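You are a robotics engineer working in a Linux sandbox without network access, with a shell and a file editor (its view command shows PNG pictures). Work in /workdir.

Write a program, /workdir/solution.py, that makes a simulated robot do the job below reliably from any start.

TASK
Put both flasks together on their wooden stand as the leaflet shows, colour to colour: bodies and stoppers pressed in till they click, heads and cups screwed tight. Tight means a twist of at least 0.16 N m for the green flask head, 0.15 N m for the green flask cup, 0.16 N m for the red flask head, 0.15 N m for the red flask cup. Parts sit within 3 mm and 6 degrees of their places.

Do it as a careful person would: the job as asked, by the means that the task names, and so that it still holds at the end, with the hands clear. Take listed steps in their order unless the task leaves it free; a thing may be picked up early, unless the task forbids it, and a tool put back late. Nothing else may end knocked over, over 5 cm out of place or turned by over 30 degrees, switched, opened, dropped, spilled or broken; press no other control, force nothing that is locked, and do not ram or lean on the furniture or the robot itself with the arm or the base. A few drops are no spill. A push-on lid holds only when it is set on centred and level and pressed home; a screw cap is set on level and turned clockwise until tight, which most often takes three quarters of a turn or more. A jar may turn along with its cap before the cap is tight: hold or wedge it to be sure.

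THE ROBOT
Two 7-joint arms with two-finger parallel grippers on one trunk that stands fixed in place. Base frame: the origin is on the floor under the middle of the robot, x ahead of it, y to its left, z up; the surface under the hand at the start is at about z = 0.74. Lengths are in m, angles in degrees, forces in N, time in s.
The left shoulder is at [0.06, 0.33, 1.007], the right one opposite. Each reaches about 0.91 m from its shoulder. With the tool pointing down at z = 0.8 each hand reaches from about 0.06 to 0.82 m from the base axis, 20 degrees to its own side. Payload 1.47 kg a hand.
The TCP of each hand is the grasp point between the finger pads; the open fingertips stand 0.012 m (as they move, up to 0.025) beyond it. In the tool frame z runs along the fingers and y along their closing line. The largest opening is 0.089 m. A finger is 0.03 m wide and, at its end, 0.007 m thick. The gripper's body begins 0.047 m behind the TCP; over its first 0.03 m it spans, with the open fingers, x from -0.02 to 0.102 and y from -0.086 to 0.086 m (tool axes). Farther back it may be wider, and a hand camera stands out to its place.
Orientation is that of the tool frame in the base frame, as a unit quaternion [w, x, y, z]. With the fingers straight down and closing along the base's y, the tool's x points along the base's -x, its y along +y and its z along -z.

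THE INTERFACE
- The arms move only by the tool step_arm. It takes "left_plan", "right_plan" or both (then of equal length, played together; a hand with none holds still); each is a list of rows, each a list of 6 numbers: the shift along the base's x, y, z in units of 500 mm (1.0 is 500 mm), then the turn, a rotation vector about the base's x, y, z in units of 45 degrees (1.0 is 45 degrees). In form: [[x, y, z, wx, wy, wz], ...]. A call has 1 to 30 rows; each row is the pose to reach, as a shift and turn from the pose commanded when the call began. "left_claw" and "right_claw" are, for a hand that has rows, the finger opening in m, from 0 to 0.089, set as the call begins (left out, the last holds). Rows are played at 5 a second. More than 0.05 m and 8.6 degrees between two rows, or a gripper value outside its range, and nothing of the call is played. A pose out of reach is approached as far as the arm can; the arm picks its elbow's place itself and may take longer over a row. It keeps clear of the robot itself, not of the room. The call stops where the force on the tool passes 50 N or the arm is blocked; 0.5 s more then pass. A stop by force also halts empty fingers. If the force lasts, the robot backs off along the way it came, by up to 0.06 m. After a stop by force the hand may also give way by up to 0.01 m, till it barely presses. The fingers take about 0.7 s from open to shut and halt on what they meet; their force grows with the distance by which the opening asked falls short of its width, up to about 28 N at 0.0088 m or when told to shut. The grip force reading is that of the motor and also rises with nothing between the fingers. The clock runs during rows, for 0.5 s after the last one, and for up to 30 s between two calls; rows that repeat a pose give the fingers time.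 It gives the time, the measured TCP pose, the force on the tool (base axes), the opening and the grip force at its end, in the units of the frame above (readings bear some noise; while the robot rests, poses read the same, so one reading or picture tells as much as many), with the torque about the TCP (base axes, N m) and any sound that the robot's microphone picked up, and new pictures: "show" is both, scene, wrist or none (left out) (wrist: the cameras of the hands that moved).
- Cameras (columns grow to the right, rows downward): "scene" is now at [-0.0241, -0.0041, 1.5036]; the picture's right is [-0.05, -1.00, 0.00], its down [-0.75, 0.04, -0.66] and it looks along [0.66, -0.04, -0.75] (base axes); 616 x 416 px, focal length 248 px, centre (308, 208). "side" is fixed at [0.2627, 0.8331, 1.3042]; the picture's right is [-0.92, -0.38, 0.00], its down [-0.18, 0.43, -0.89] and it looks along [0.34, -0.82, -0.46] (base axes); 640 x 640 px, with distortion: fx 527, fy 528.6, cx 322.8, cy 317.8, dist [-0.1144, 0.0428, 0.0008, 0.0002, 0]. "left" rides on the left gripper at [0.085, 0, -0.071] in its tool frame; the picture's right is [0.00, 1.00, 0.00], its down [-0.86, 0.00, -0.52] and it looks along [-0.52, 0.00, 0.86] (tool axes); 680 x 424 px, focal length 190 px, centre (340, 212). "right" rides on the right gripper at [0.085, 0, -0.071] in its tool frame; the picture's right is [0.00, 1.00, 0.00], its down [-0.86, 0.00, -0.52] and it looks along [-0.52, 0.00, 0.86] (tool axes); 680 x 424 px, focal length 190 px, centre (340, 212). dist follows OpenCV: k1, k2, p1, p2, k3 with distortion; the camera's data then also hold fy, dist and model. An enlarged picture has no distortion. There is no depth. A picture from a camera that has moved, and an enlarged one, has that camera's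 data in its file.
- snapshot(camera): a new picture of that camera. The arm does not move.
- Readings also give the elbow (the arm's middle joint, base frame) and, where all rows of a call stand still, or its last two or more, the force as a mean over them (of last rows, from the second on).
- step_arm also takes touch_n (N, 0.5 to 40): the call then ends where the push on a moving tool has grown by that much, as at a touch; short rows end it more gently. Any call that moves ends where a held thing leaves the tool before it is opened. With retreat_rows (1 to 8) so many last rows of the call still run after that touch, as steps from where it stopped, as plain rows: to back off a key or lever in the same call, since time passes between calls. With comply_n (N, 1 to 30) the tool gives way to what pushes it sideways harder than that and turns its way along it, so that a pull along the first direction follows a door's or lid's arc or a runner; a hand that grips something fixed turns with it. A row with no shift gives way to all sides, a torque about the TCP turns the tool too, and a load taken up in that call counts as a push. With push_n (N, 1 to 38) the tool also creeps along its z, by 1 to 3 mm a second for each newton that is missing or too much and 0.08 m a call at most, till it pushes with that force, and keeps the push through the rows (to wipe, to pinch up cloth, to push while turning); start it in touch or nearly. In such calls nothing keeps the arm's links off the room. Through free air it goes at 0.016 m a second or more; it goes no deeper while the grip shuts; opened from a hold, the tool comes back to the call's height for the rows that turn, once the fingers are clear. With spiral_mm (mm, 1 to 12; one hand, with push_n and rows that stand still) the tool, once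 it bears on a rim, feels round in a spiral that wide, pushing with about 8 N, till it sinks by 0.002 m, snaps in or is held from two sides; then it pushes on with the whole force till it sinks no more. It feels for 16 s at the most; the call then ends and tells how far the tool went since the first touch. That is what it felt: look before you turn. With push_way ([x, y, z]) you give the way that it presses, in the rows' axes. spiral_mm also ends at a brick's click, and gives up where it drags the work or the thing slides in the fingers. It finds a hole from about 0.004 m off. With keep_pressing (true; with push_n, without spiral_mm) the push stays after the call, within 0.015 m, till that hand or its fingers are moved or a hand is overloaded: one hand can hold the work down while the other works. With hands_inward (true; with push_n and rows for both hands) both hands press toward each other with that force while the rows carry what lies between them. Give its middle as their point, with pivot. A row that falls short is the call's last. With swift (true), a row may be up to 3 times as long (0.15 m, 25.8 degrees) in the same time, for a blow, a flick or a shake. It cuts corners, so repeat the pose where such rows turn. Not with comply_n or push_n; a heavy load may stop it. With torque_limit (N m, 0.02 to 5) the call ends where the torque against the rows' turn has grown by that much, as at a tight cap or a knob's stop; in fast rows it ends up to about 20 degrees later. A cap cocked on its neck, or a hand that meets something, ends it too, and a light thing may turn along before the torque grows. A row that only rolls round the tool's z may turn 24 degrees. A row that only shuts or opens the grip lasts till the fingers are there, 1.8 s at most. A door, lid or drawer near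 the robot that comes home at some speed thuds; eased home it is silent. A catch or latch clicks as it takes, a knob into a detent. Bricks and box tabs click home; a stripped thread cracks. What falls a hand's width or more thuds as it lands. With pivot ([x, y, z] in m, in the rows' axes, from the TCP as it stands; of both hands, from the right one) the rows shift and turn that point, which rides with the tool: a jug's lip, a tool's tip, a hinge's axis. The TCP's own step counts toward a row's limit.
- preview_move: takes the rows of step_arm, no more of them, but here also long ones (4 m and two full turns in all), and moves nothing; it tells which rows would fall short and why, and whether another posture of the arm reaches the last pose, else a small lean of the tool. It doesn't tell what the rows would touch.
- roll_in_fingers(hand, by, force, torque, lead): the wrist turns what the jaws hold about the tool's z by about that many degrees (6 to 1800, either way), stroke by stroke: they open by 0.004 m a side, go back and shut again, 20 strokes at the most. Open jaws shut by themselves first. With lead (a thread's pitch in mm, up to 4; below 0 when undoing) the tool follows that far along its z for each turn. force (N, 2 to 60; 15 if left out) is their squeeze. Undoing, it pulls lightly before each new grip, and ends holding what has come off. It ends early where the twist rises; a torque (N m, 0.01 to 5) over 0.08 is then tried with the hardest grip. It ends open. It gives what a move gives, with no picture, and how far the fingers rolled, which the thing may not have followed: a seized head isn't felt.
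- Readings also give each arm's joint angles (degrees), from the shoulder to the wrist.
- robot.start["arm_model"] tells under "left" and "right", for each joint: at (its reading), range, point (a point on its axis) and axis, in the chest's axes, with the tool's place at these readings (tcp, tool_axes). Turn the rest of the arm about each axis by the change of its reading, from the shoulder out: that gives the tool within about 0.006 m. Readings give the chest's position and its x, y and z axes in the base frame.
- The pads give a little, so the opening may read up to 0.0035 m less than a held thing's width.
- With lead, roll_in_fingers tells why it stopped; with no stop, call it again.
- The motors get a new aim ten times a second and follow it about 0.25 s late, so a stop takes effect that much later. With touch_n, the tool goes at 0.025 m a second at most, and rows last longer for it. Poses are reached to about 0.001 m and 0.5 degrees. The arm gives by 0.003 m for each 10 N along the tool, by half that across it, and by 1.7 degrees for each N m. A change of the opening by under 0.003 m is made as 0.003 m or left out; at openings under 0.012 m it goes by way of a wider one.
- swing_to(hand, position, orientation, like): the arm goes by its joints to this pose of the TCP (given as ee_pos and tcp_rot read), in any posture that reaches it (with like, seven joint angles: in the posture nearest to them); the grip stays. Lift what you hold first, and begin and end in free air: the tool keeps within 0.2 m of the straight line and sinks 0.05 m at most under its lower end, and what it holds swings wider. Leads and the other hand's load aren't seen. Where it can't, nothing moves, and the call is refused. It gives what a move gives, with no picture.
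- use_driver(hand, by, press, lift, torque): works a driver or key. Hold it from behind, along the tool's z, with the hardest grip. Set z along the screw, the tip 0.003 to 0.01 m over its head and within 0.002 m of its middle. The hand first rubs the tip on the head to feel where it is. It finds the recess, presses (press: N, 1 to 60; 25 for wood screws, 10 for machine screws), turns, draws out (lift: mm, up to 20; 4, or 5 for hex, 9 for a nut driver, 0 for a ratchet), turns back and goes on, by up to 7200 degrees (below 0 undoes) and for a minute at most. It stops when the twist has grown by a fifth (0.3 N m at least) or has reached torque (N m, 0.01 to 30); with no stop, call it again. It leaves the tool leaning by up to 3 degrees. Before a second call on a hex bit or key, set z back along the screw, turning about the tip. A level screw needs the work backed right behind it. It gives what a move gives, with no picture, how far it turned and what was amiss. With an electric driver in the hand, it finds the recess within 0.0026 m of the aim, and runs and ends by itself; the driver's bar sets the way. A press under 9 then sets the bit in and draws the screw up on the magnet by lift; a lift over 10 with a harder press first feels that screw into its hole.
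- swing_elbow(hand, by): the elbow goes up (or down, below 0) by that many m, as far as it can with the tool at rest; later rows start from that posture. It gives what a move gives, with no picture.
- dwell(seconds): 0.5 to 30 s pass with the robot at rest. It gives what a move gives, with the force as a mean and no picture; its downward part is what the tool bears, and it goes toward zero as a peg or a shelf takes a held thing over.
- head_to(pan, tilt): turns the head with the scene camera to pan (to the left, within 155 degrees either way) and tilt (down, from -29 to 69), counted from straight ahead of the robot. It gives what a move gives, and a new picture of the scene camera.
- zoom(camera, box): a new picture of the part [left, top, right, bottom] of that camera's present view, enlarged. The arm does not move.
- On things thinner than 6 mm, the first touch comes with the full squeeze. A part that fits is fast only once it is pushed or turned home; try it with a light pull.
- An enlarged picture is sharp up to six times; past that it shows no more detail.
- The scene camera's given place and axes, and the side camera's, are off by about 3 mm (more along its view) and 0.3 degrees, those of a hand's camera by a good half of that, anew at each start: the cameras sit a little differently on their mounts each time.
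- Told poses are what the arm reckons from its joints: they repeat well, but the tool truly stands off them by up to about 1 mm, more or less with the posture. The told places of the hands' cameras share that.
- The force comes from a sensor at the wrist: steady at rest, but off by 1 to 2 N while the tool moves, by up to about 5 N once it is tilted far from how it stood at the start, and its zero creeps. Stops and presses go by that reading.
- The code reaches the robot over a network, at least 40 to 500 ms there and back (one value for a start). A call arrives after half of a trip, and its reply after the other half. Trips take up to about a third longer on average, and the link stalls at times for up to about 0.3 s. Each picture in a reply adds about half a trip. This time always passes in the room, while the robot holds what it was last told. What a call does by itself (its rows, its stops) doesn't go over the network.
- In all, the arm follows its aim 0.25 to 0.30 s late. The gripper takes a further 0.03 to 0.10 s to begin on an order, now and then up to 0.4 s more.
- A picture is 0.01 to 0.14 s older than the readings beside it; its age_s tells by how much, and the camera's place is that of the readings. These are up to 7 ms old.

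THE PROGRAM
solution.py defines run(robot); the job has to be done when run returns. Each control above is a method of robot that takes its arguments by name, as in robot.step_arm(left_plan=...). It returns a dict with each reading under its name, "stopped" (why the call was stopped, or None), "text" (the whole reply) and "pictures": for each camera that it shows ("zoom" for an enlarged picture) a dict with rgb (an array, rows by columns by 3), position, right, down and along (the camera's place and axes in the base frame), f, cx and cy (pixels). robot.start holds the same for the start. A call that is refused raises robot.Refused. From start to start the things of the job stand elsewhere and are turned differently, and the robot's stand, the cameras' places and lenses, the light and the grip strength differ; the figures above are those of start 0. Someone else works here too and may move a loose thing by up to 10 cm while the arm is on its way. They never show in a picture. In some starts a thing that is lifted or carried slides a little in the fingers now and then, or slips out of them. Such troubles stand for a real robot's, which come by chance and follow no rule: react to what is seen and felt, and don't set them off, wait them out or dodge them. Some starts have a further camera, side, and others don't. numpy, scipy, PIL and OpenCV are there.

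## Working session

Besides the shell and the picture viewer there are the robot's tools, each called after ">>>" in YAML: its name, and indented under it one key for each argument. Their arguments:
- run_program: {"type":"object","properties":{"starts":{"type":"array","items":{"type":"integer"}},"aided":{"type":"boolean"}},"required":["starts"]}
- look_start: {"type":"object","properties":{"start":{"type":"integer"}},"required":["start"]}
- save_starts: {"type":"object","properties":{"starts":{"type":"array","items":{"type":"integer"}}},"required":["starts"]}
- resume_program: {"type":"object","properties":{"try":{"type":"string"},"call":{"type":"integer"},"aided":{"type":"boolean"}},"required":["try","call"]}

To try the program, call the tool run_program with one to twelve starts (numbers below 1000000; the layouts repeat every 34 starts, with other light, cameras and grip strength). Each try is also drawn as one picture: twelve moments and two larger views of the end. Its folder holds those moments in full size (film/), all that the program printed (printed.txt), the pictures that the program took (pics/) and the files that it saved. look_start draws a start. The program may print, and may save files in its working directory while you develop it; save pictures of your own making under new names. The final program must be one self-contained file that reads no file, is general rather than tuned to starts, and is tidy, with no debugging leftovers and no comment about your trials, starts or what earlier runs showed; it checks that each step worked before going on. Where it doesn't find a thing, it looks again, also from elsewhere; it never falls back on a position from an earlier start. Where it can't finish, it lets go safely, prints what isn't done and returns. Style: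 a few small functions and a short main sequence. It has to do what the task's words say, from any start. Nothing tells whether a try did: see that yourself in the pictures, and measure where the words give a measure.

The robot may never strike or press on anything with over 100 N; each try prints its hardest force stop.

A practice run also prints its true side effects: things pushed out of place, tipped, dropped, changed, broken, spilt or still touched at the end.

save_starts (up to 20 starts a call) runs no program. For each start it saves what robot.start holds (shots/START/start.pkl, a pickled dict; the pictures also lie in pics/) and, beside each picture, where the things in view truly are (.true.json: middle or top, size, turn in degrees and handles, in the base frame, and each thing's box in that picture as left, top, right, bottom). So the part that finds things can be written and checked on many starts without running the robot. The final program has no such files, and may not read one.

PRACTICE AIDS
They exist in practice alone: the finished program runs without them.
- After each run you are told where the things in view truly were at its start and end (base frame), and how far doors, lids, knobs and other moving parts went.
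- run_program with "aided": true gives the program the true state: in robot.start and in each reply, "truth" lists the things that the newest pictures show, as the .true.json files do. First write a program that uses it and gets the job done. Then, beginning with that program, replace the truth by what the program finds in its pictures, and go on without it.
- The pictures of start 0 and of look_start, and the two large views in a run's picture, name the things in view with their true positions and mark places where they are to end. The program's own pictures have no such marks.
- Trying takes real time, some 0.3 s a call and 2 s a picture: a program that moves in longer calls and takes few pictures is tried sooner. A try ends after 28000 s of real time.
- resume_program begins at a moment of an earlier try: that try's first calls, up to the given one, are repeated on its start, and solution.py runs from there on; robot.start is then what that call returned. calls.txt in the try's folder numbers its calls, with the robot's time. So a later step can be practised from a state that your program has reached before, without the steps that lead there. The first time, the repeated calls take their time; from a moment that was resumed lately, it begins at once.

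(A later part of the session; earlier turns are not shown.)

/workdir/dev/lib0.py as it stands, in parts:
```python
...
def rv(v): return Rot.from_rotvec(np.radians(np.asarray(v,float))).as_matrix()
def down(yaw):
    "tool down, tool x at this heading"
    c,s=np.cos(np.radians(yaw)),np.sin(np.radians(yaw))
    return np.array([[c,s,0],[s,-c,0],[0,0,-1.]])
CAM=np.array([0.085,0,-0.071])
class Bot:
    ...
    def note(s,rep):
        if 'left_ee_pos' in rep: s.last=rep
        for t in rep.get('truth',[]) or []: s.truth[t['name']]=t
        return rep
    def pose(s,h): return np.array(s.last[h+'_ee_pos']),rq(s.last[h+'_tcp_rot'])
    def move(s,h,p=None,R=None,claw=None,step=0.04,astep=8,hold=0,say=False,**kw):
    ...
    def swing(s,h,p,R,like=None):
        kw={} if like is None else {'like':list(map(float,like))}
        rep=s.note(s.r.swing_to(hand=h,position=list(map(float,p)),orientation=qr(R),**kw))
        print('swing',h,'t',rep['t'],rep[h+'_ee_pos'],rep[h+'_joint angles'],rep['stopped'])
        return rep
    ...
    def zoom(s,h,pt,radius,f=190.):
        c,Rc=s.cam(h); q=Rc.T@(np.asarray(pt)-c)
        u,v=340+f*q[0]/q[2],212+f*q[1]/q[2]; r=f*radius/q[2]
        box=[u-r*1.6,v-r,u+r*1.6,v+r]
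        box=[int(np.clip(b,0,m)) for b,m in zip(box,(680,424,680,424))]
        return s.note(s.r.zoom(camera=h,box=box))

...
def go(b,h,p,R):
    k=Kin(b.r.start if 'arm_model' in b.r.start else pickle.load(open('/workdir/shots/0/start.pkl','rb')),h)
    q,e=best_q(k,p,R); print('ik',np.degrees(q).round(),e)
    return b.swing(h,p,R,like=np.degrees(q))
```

View /workdir/pics/m.png

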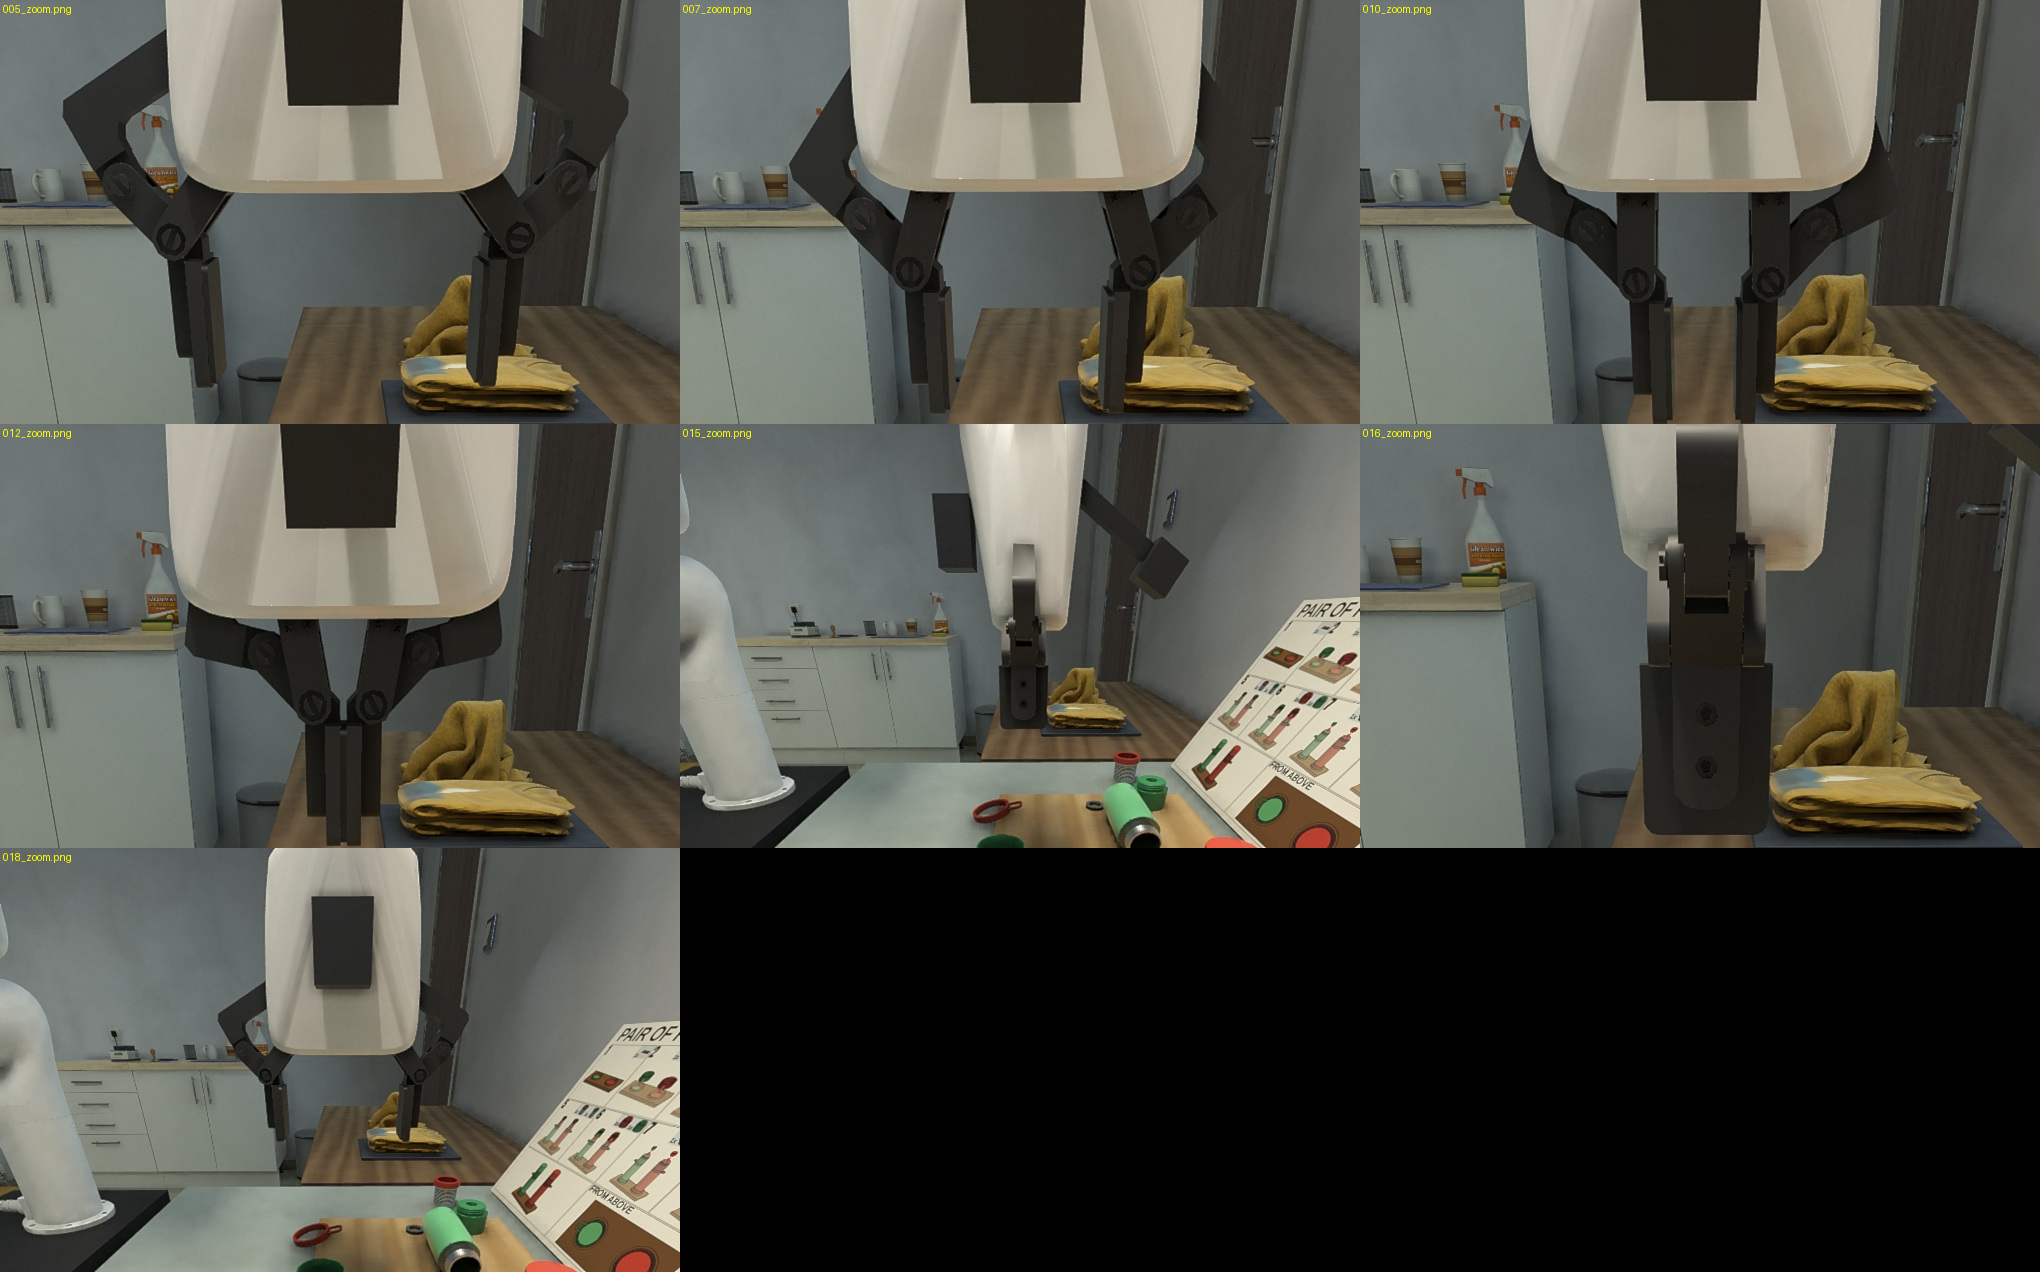

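View /workdir/pics/m2.png

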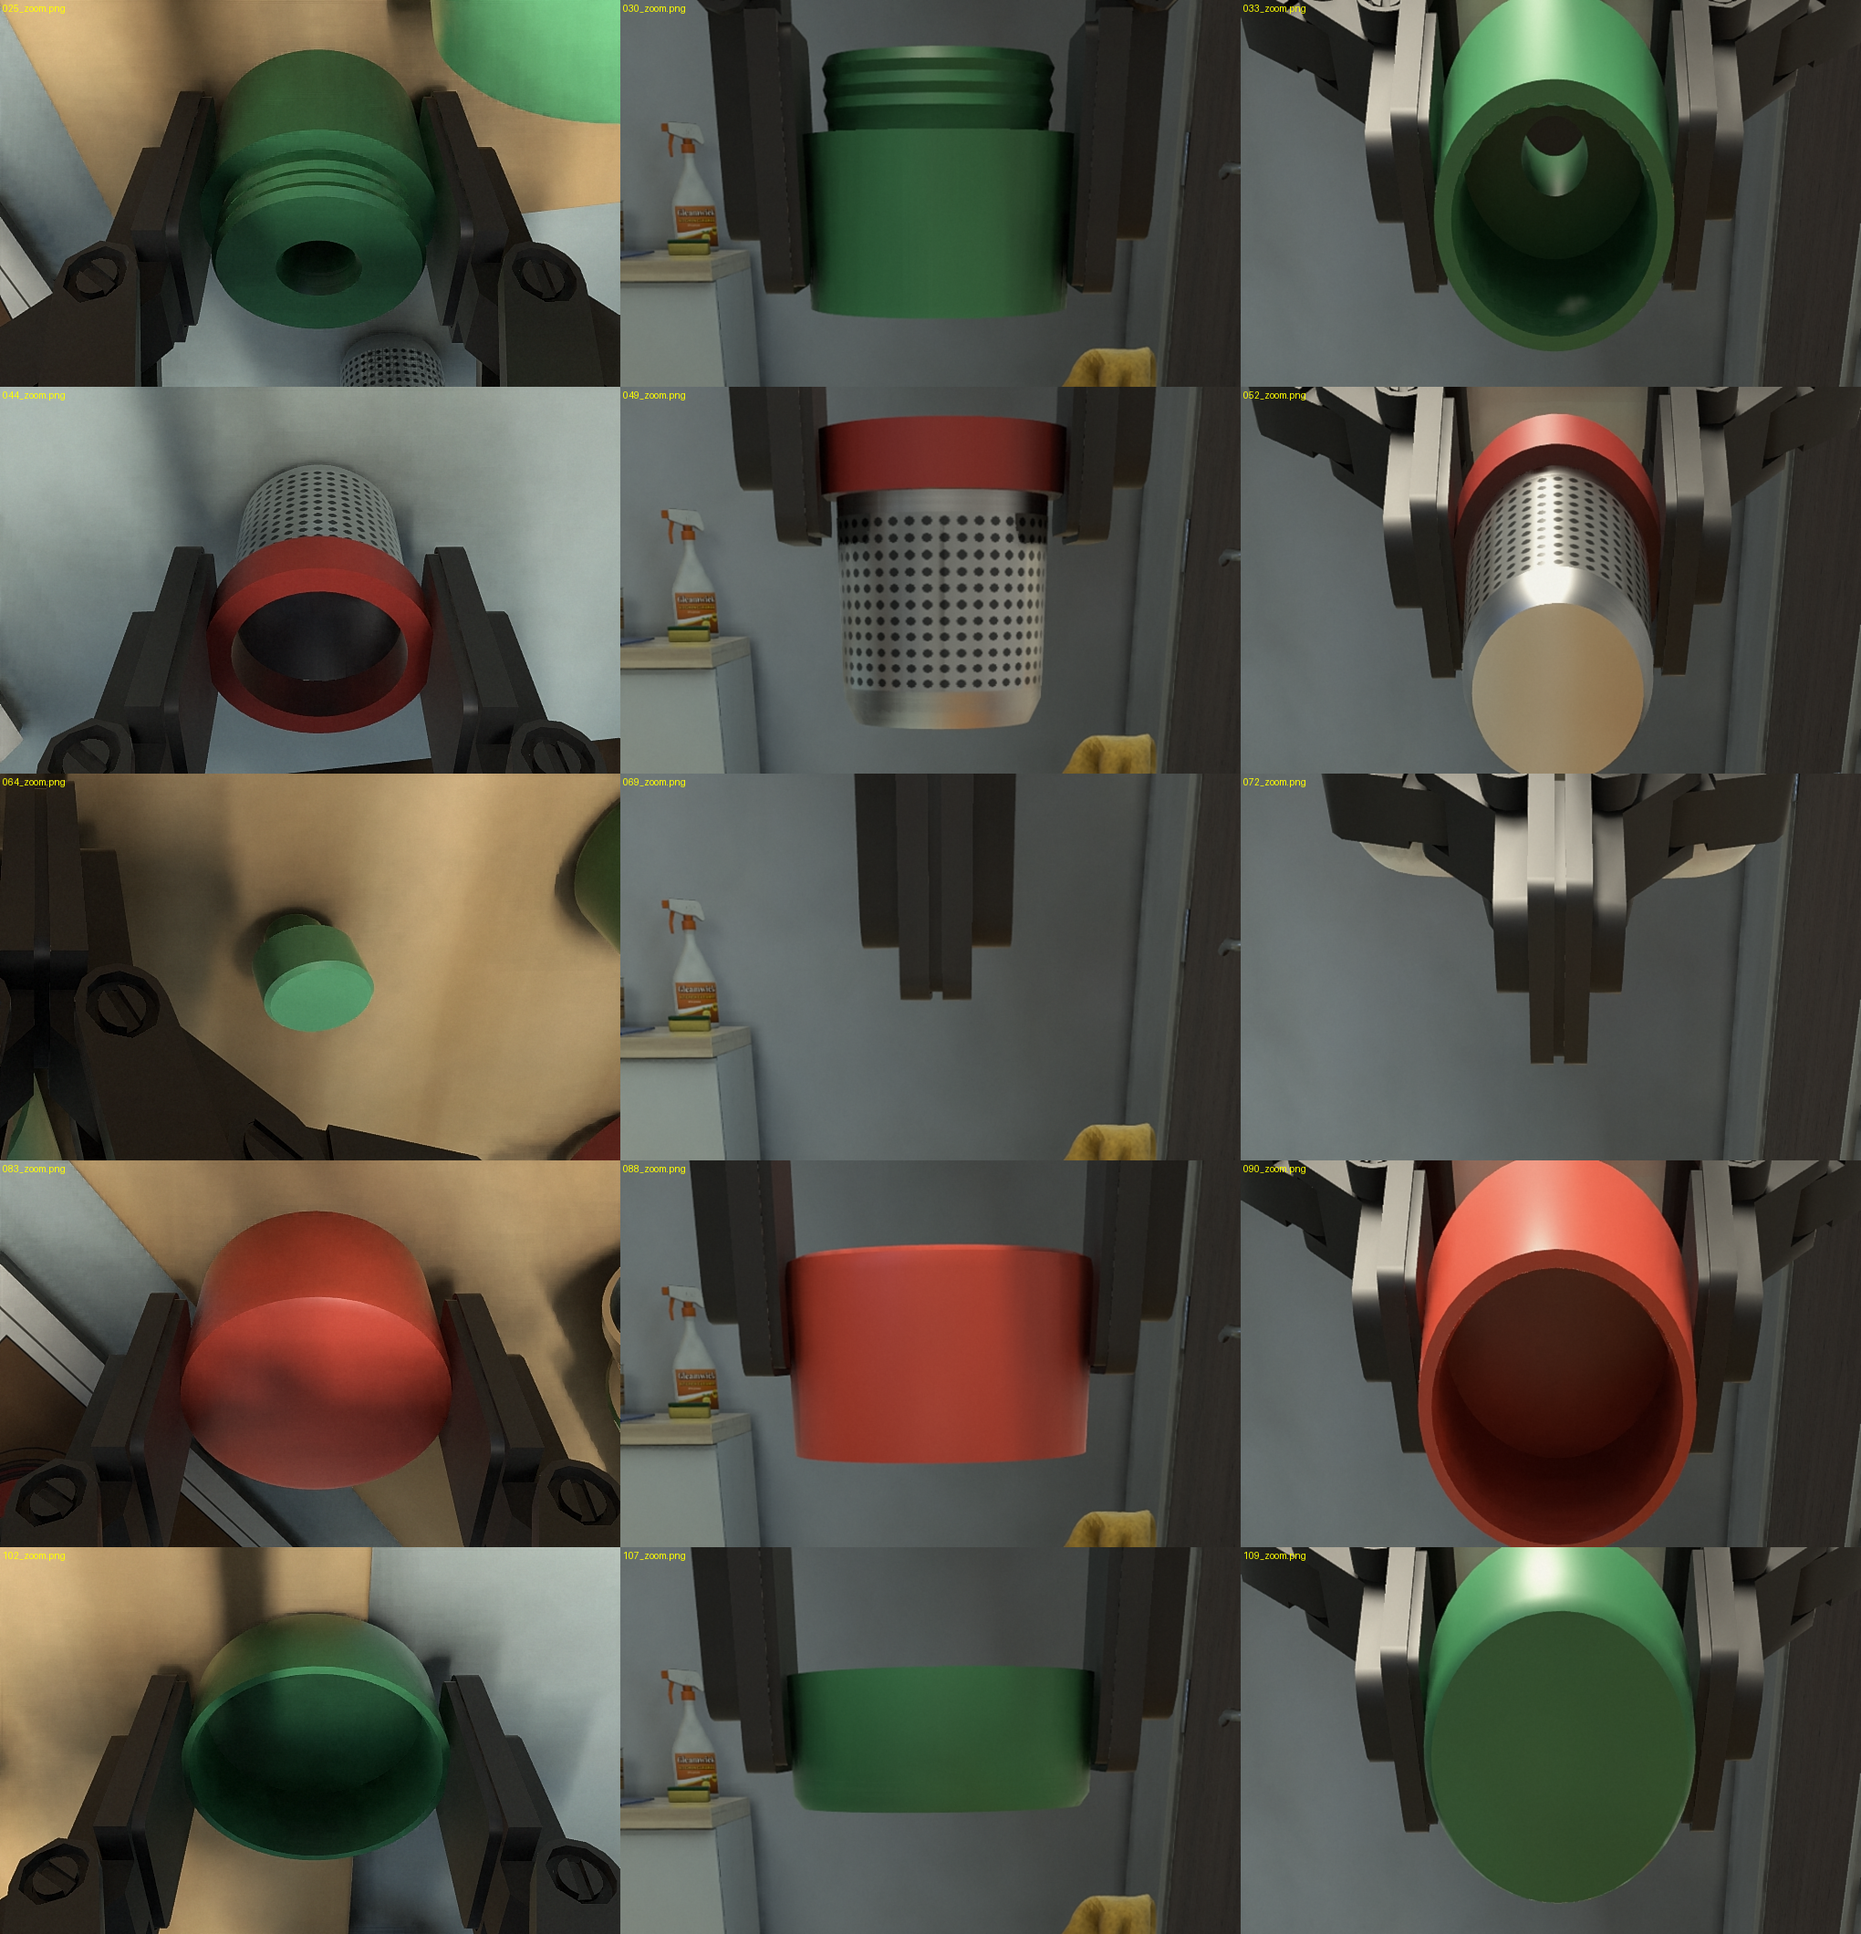

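```bash
cd /workdir; cat > dev/rect.py <<'E'
import numpy as np, json, cv2
from PIL import Image
def load(f):
    d=json.load(open(f[:-4]+'.json')); d={k:(np.array(v) if isinstance(v,list) else v) for k,v in d.items()}
    d['rgb']=np.array(Image.open(f).convert('RGB')); return d
def proj(d,P):
    q=P-d['position']; z=q@d['along']
    return np.stack([d['cx']+d['f']*(q@d['right'])/z,d['cy']+d['f']*(q@d['down'])/z],-1)
def rect(f,o,ex,ey,xr,yr,s=8,grid=10,gain=1.0):
    d=load(f); X,Y=np.meshgrid(np.arange(xr[0]*s,xr[1]*s)/s,np.arange(yr[1]*s,yr[0]*s,-1)/s)
    P=np.array(o)+X[...,None]*np.array(ex)/1000+Y[...,None]*np.array(ey)/1000
    uv=(proj(d,P)-0.5).astype(np.float32); im=cv2.remap(d['rgb'],uv[...,0],uv[...,1],cv2.INTER_CUBIC)
    im=(255*np.clip(im/255.,0,1)**(1/gain)).astype(np.uint8)
    ov=im.copy()
    for x in range(int(np.ceil(xr[0]/grid))*grid,xr[1],grid):
        u=int((x-xr[0])*s); cv2.line(ov,(u,0),(u,im.shape[0]),(255,255,0),1); cv2.putText(im,str(x),(u+2,12),0,0.4,(255,255,0))
    for y in range(int(np.ceil(yr[0]/grid))*grid,yr[1],grid):
        v=int((yr[1]-y)*s); cv2.line(ov,(0,v),(im.shape[1],v),(255,255,0),1); cv2.putText(im,str(y),(2,v-2),0,0.4,(255,255,0))
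    return cv2.addWeighted(im,0.75,ov,0.25,0)
def grid(ims,cols,out):
    h=max(i.shape[0] for i in ims);w=max(i.shape[1] for i in ims)
    M=np.zeros((h*((len(ims)+cols-1)//cols),w*cols,3),np.uint8)
    for k,i in enumerate(ims): M[(k//cols)*h:(k//cols)*h+i.shape[0],(k%cols)*w:(k%cols)*w+i.shape[1]]=i
    Image.fromarray(M).save(out)
E
python3 - <<'E'
import sys; sys.path.insert(0,'dev')
from rect import *
R='runs/008_start0/pics/'
ims=[rect(R+f'{n}_zoom.png',[0.5,0.08,0.93],[1,0,0],[0,0,1],(-100,100),(-30,110),4,10,1.6) for n in ('005','007','010','012')]
ims+=[rect(R+f'{n}_zoom.png',[0.5,0.08,0.93],[1,0,0],[0,0,1],(-120,140),(-30,200),3,10,1.6) for n in ('015','018')]
grid(ims,2,'pics/m.png')
E
```

```text
(no output)
```

View /workdir/pics/m.png

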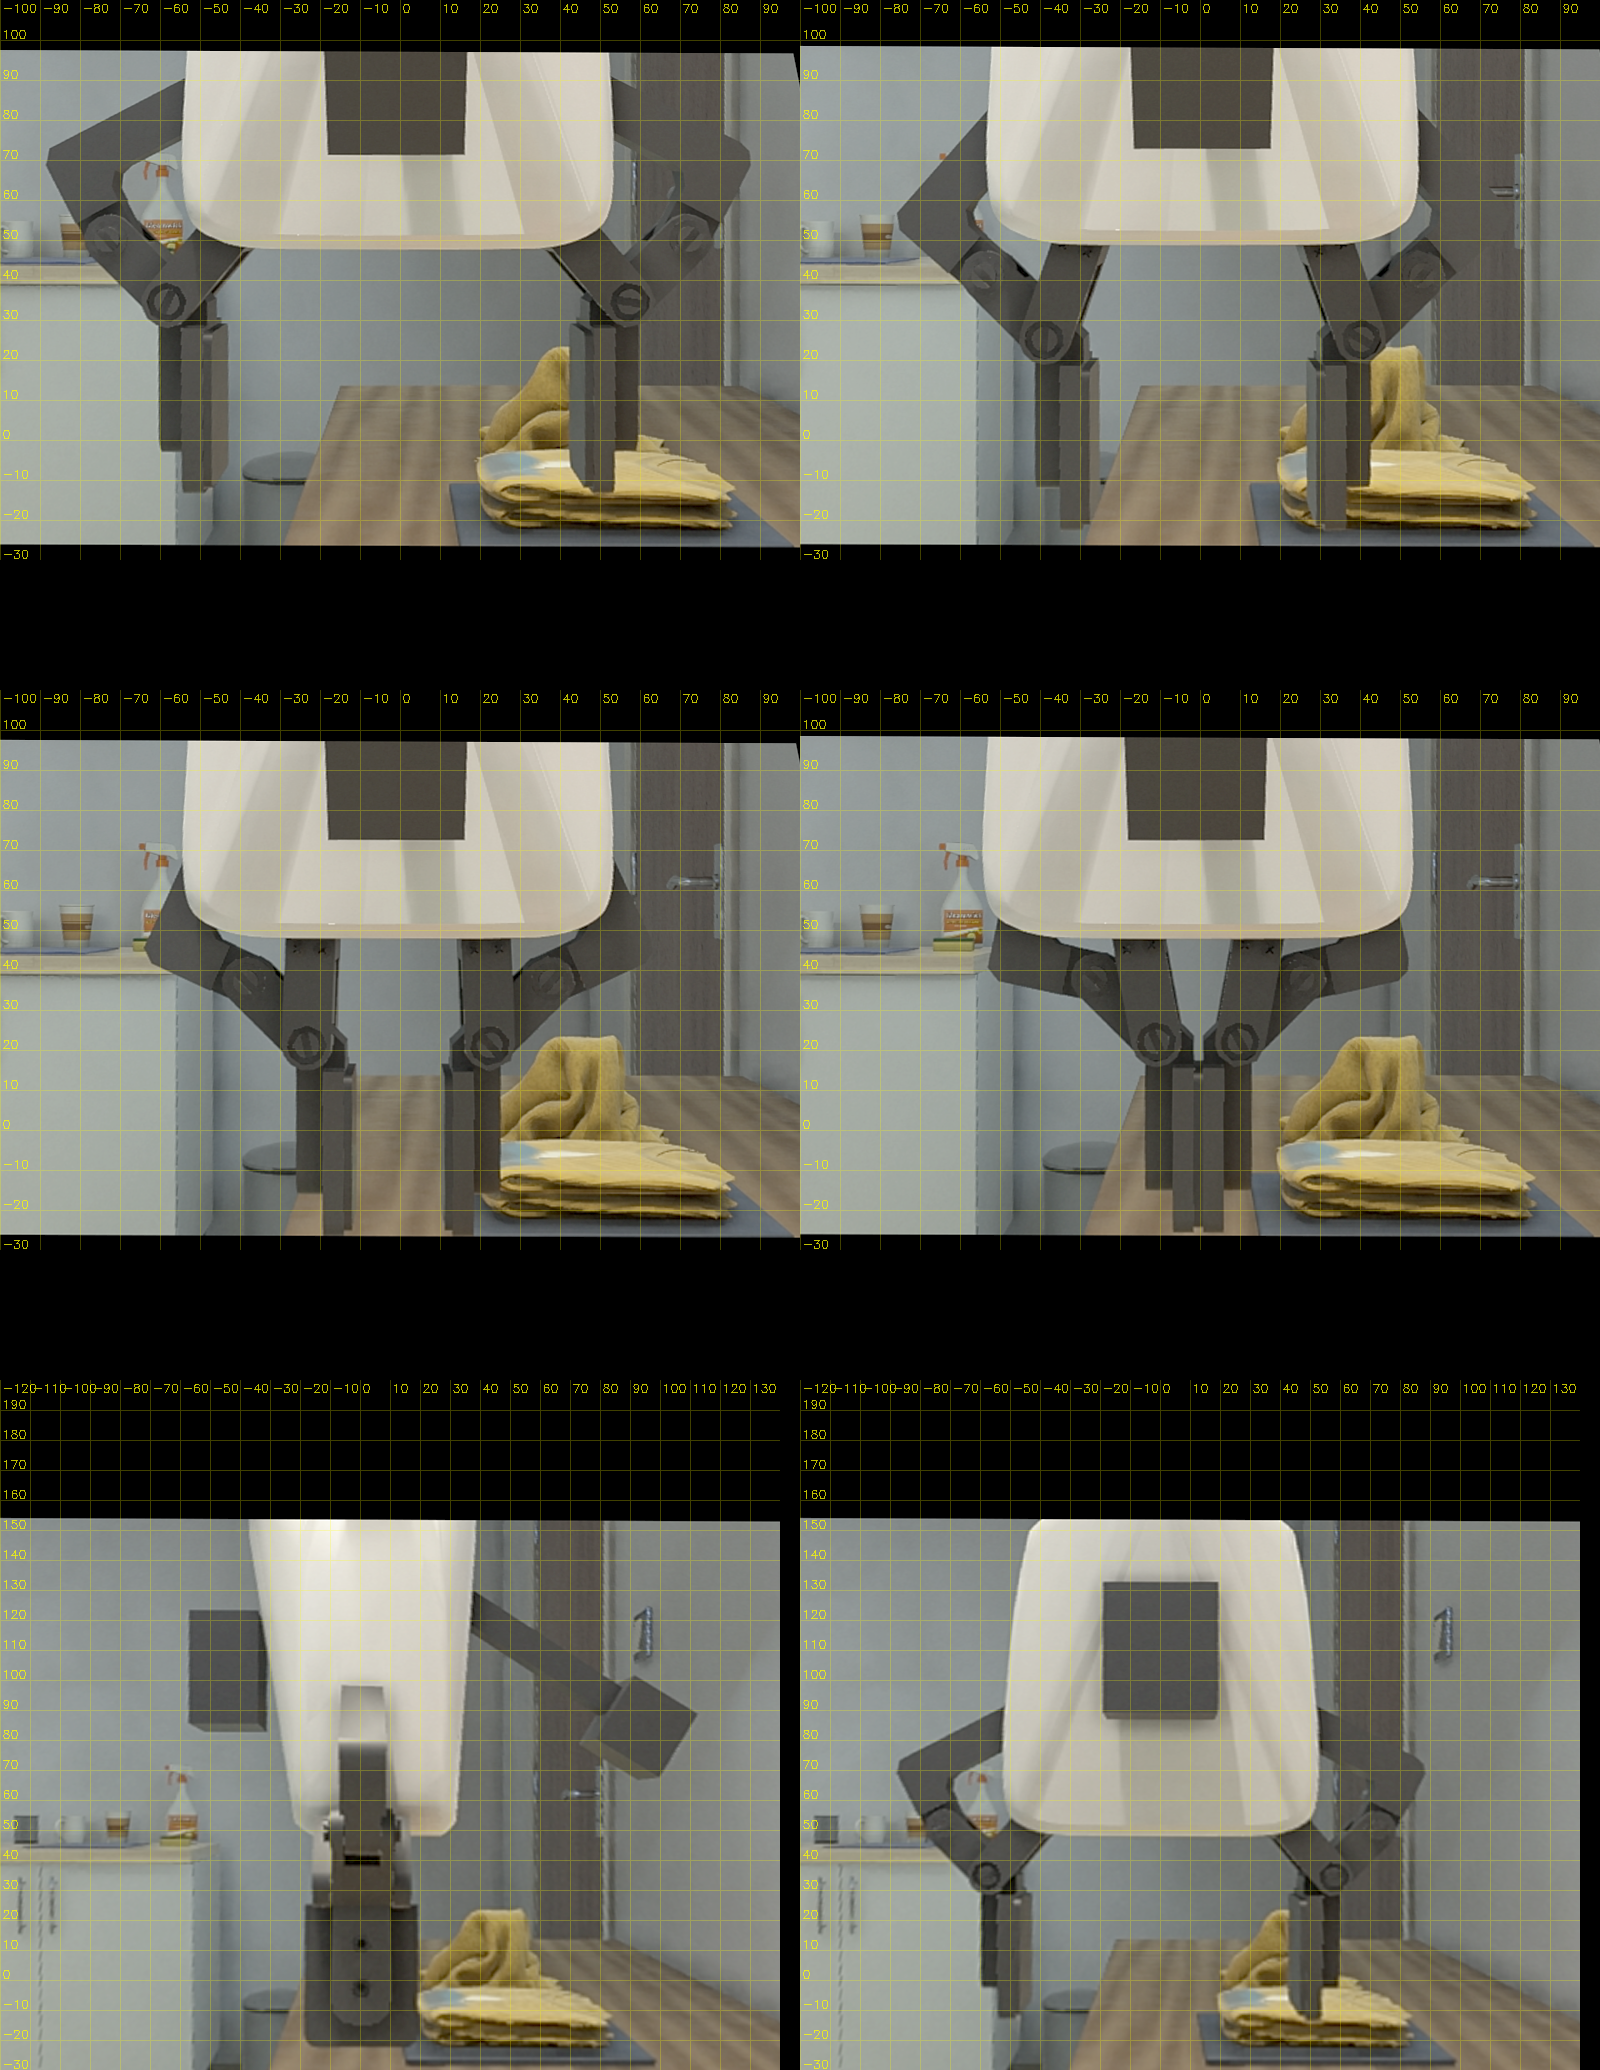

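```bash
cd /workdir; python3 - <<'E'
import sys; sys.path.insert(0,'dev')
from rect import *
R='runs/008_start0/pics/'
ims=[rect(R+f'{n}_zoom.png',[0.5,0.0,0.985],[1,0,0],[0,0,1],(-40,40),(-27,27),12,5,1.6) for n in ('030','049','088','107')]
grid(ims,2,'pics/m.png')
E
```

```text
(no output)
```

View /workdir/pics/m.png

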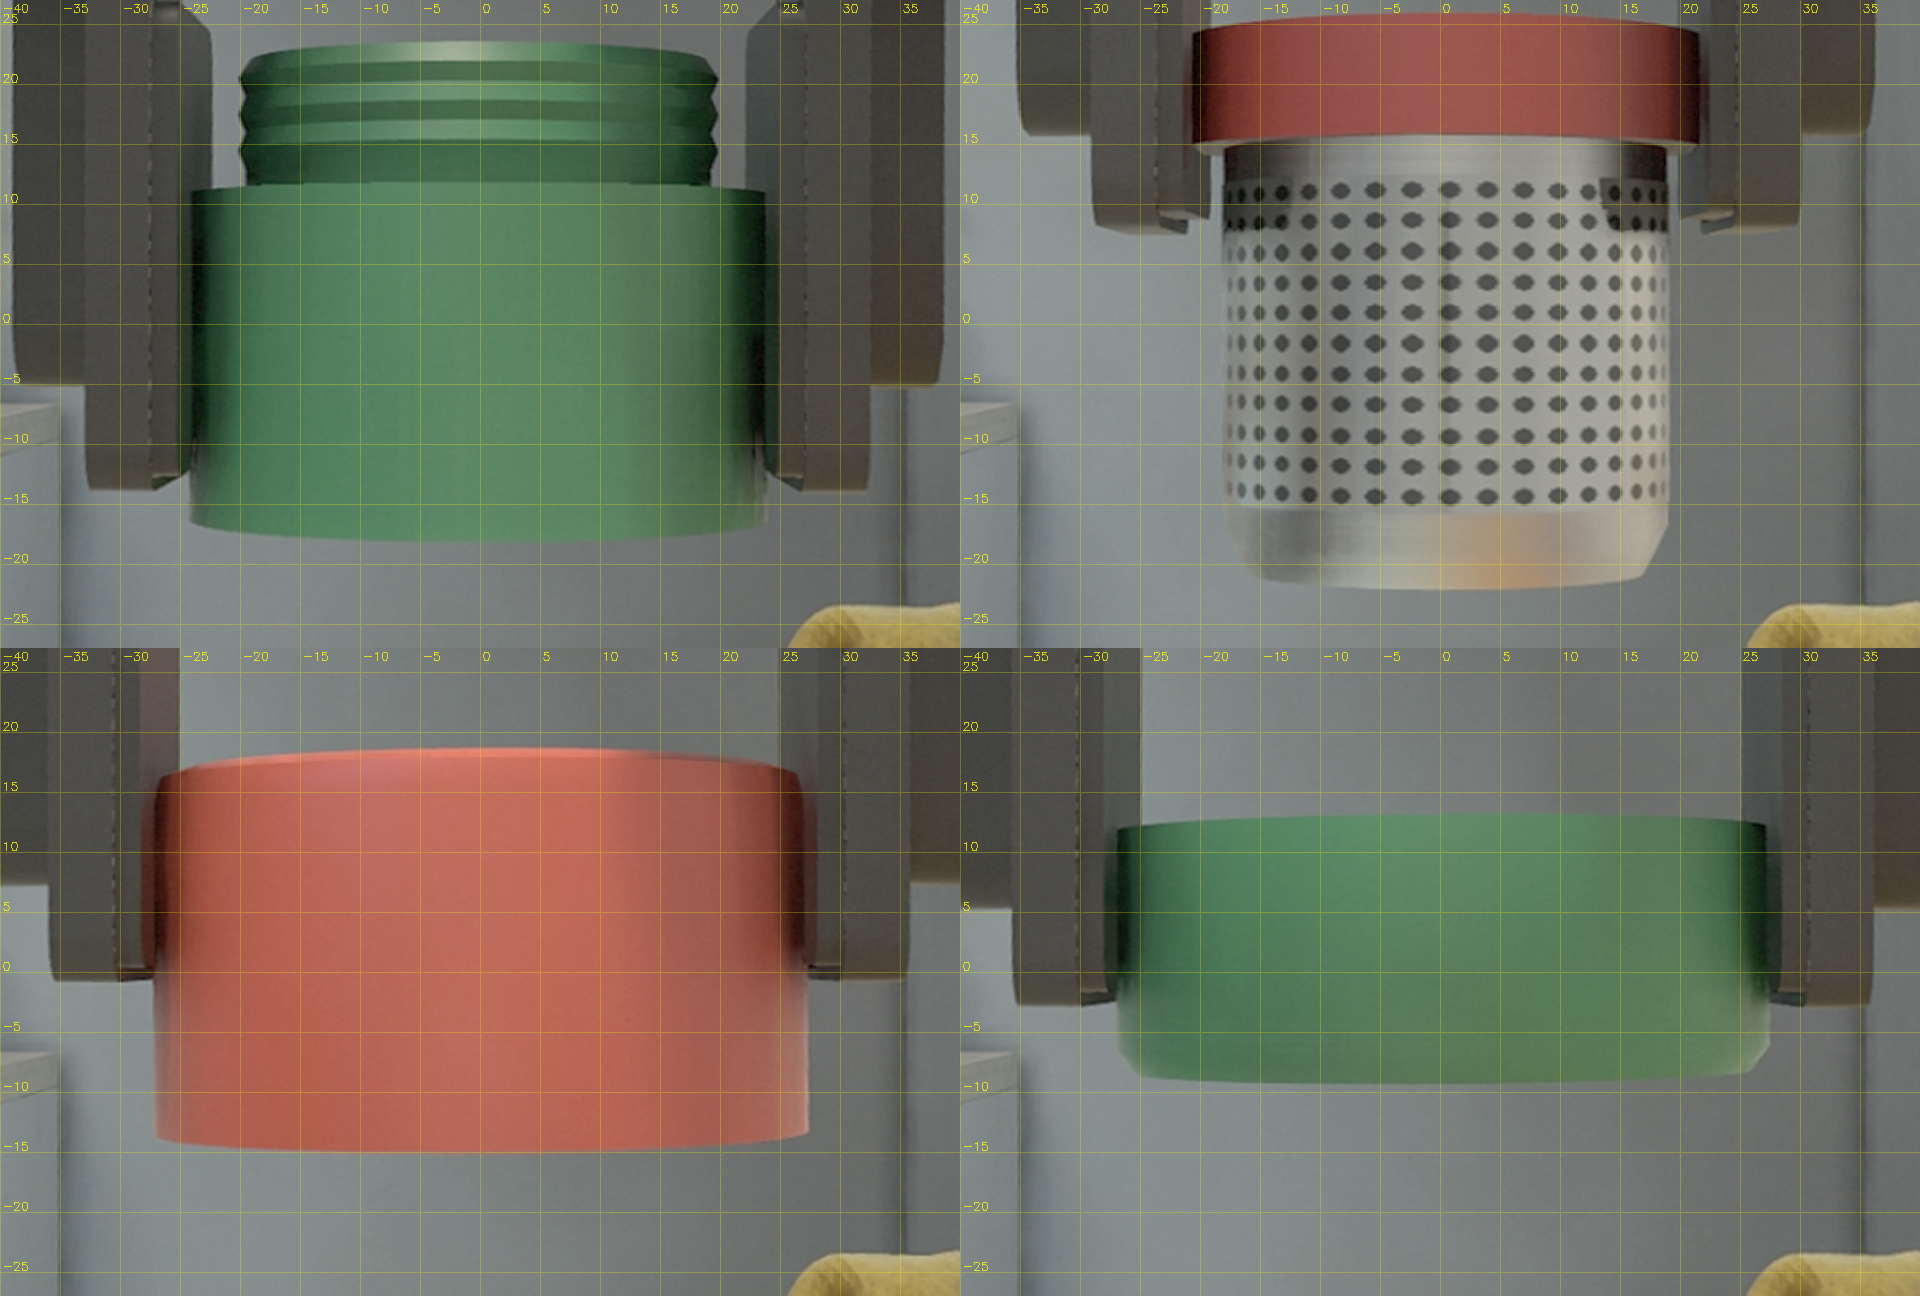

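```bash
cd /workdir; cat > solution.py <<'E'
import sys,os,time; sys.path.insert(0,'/workdir/dev')
from lib0 import *
def run(robot):
    t0=time.time(); print('begin',t0)
    b=Bot(robot); pics=[]
    R=rv([0,-25,0])@down(0)
    def at(y): return np.array([0.55,y,1.2])-R@CAM
    def shots(h):
        for box in ([227,50,453,191],[227,181,453,322]):
            r=b.note(robot.zoom(camera=h,box=box)); pics.append((h,r['pictures']['zoom'],b.pose(h)))
    go(b,'left',at(0.45),R); shots('left')
    go(b,'right',at(-0.45),R); shots('right')
    b.move('left',at(0.15),R); shots('left')
    r=b.note(robot.snapshot(camera='left')); pics.append(('left',r['pictures']['left'],b.pose('left')))
    b.move('right',at(-0.15),R); shots('right')
    r=b.note(robot.snapshot(camera='right')); pics.append(('right',r['pictures']['right'],b.pose('right')))
    pickle.dump(dict(pics=pics,truth=b.truth),open('survey.pkl','wb'))
    print('wall',time.time()-t0)
E
```

```text
(no output)
```

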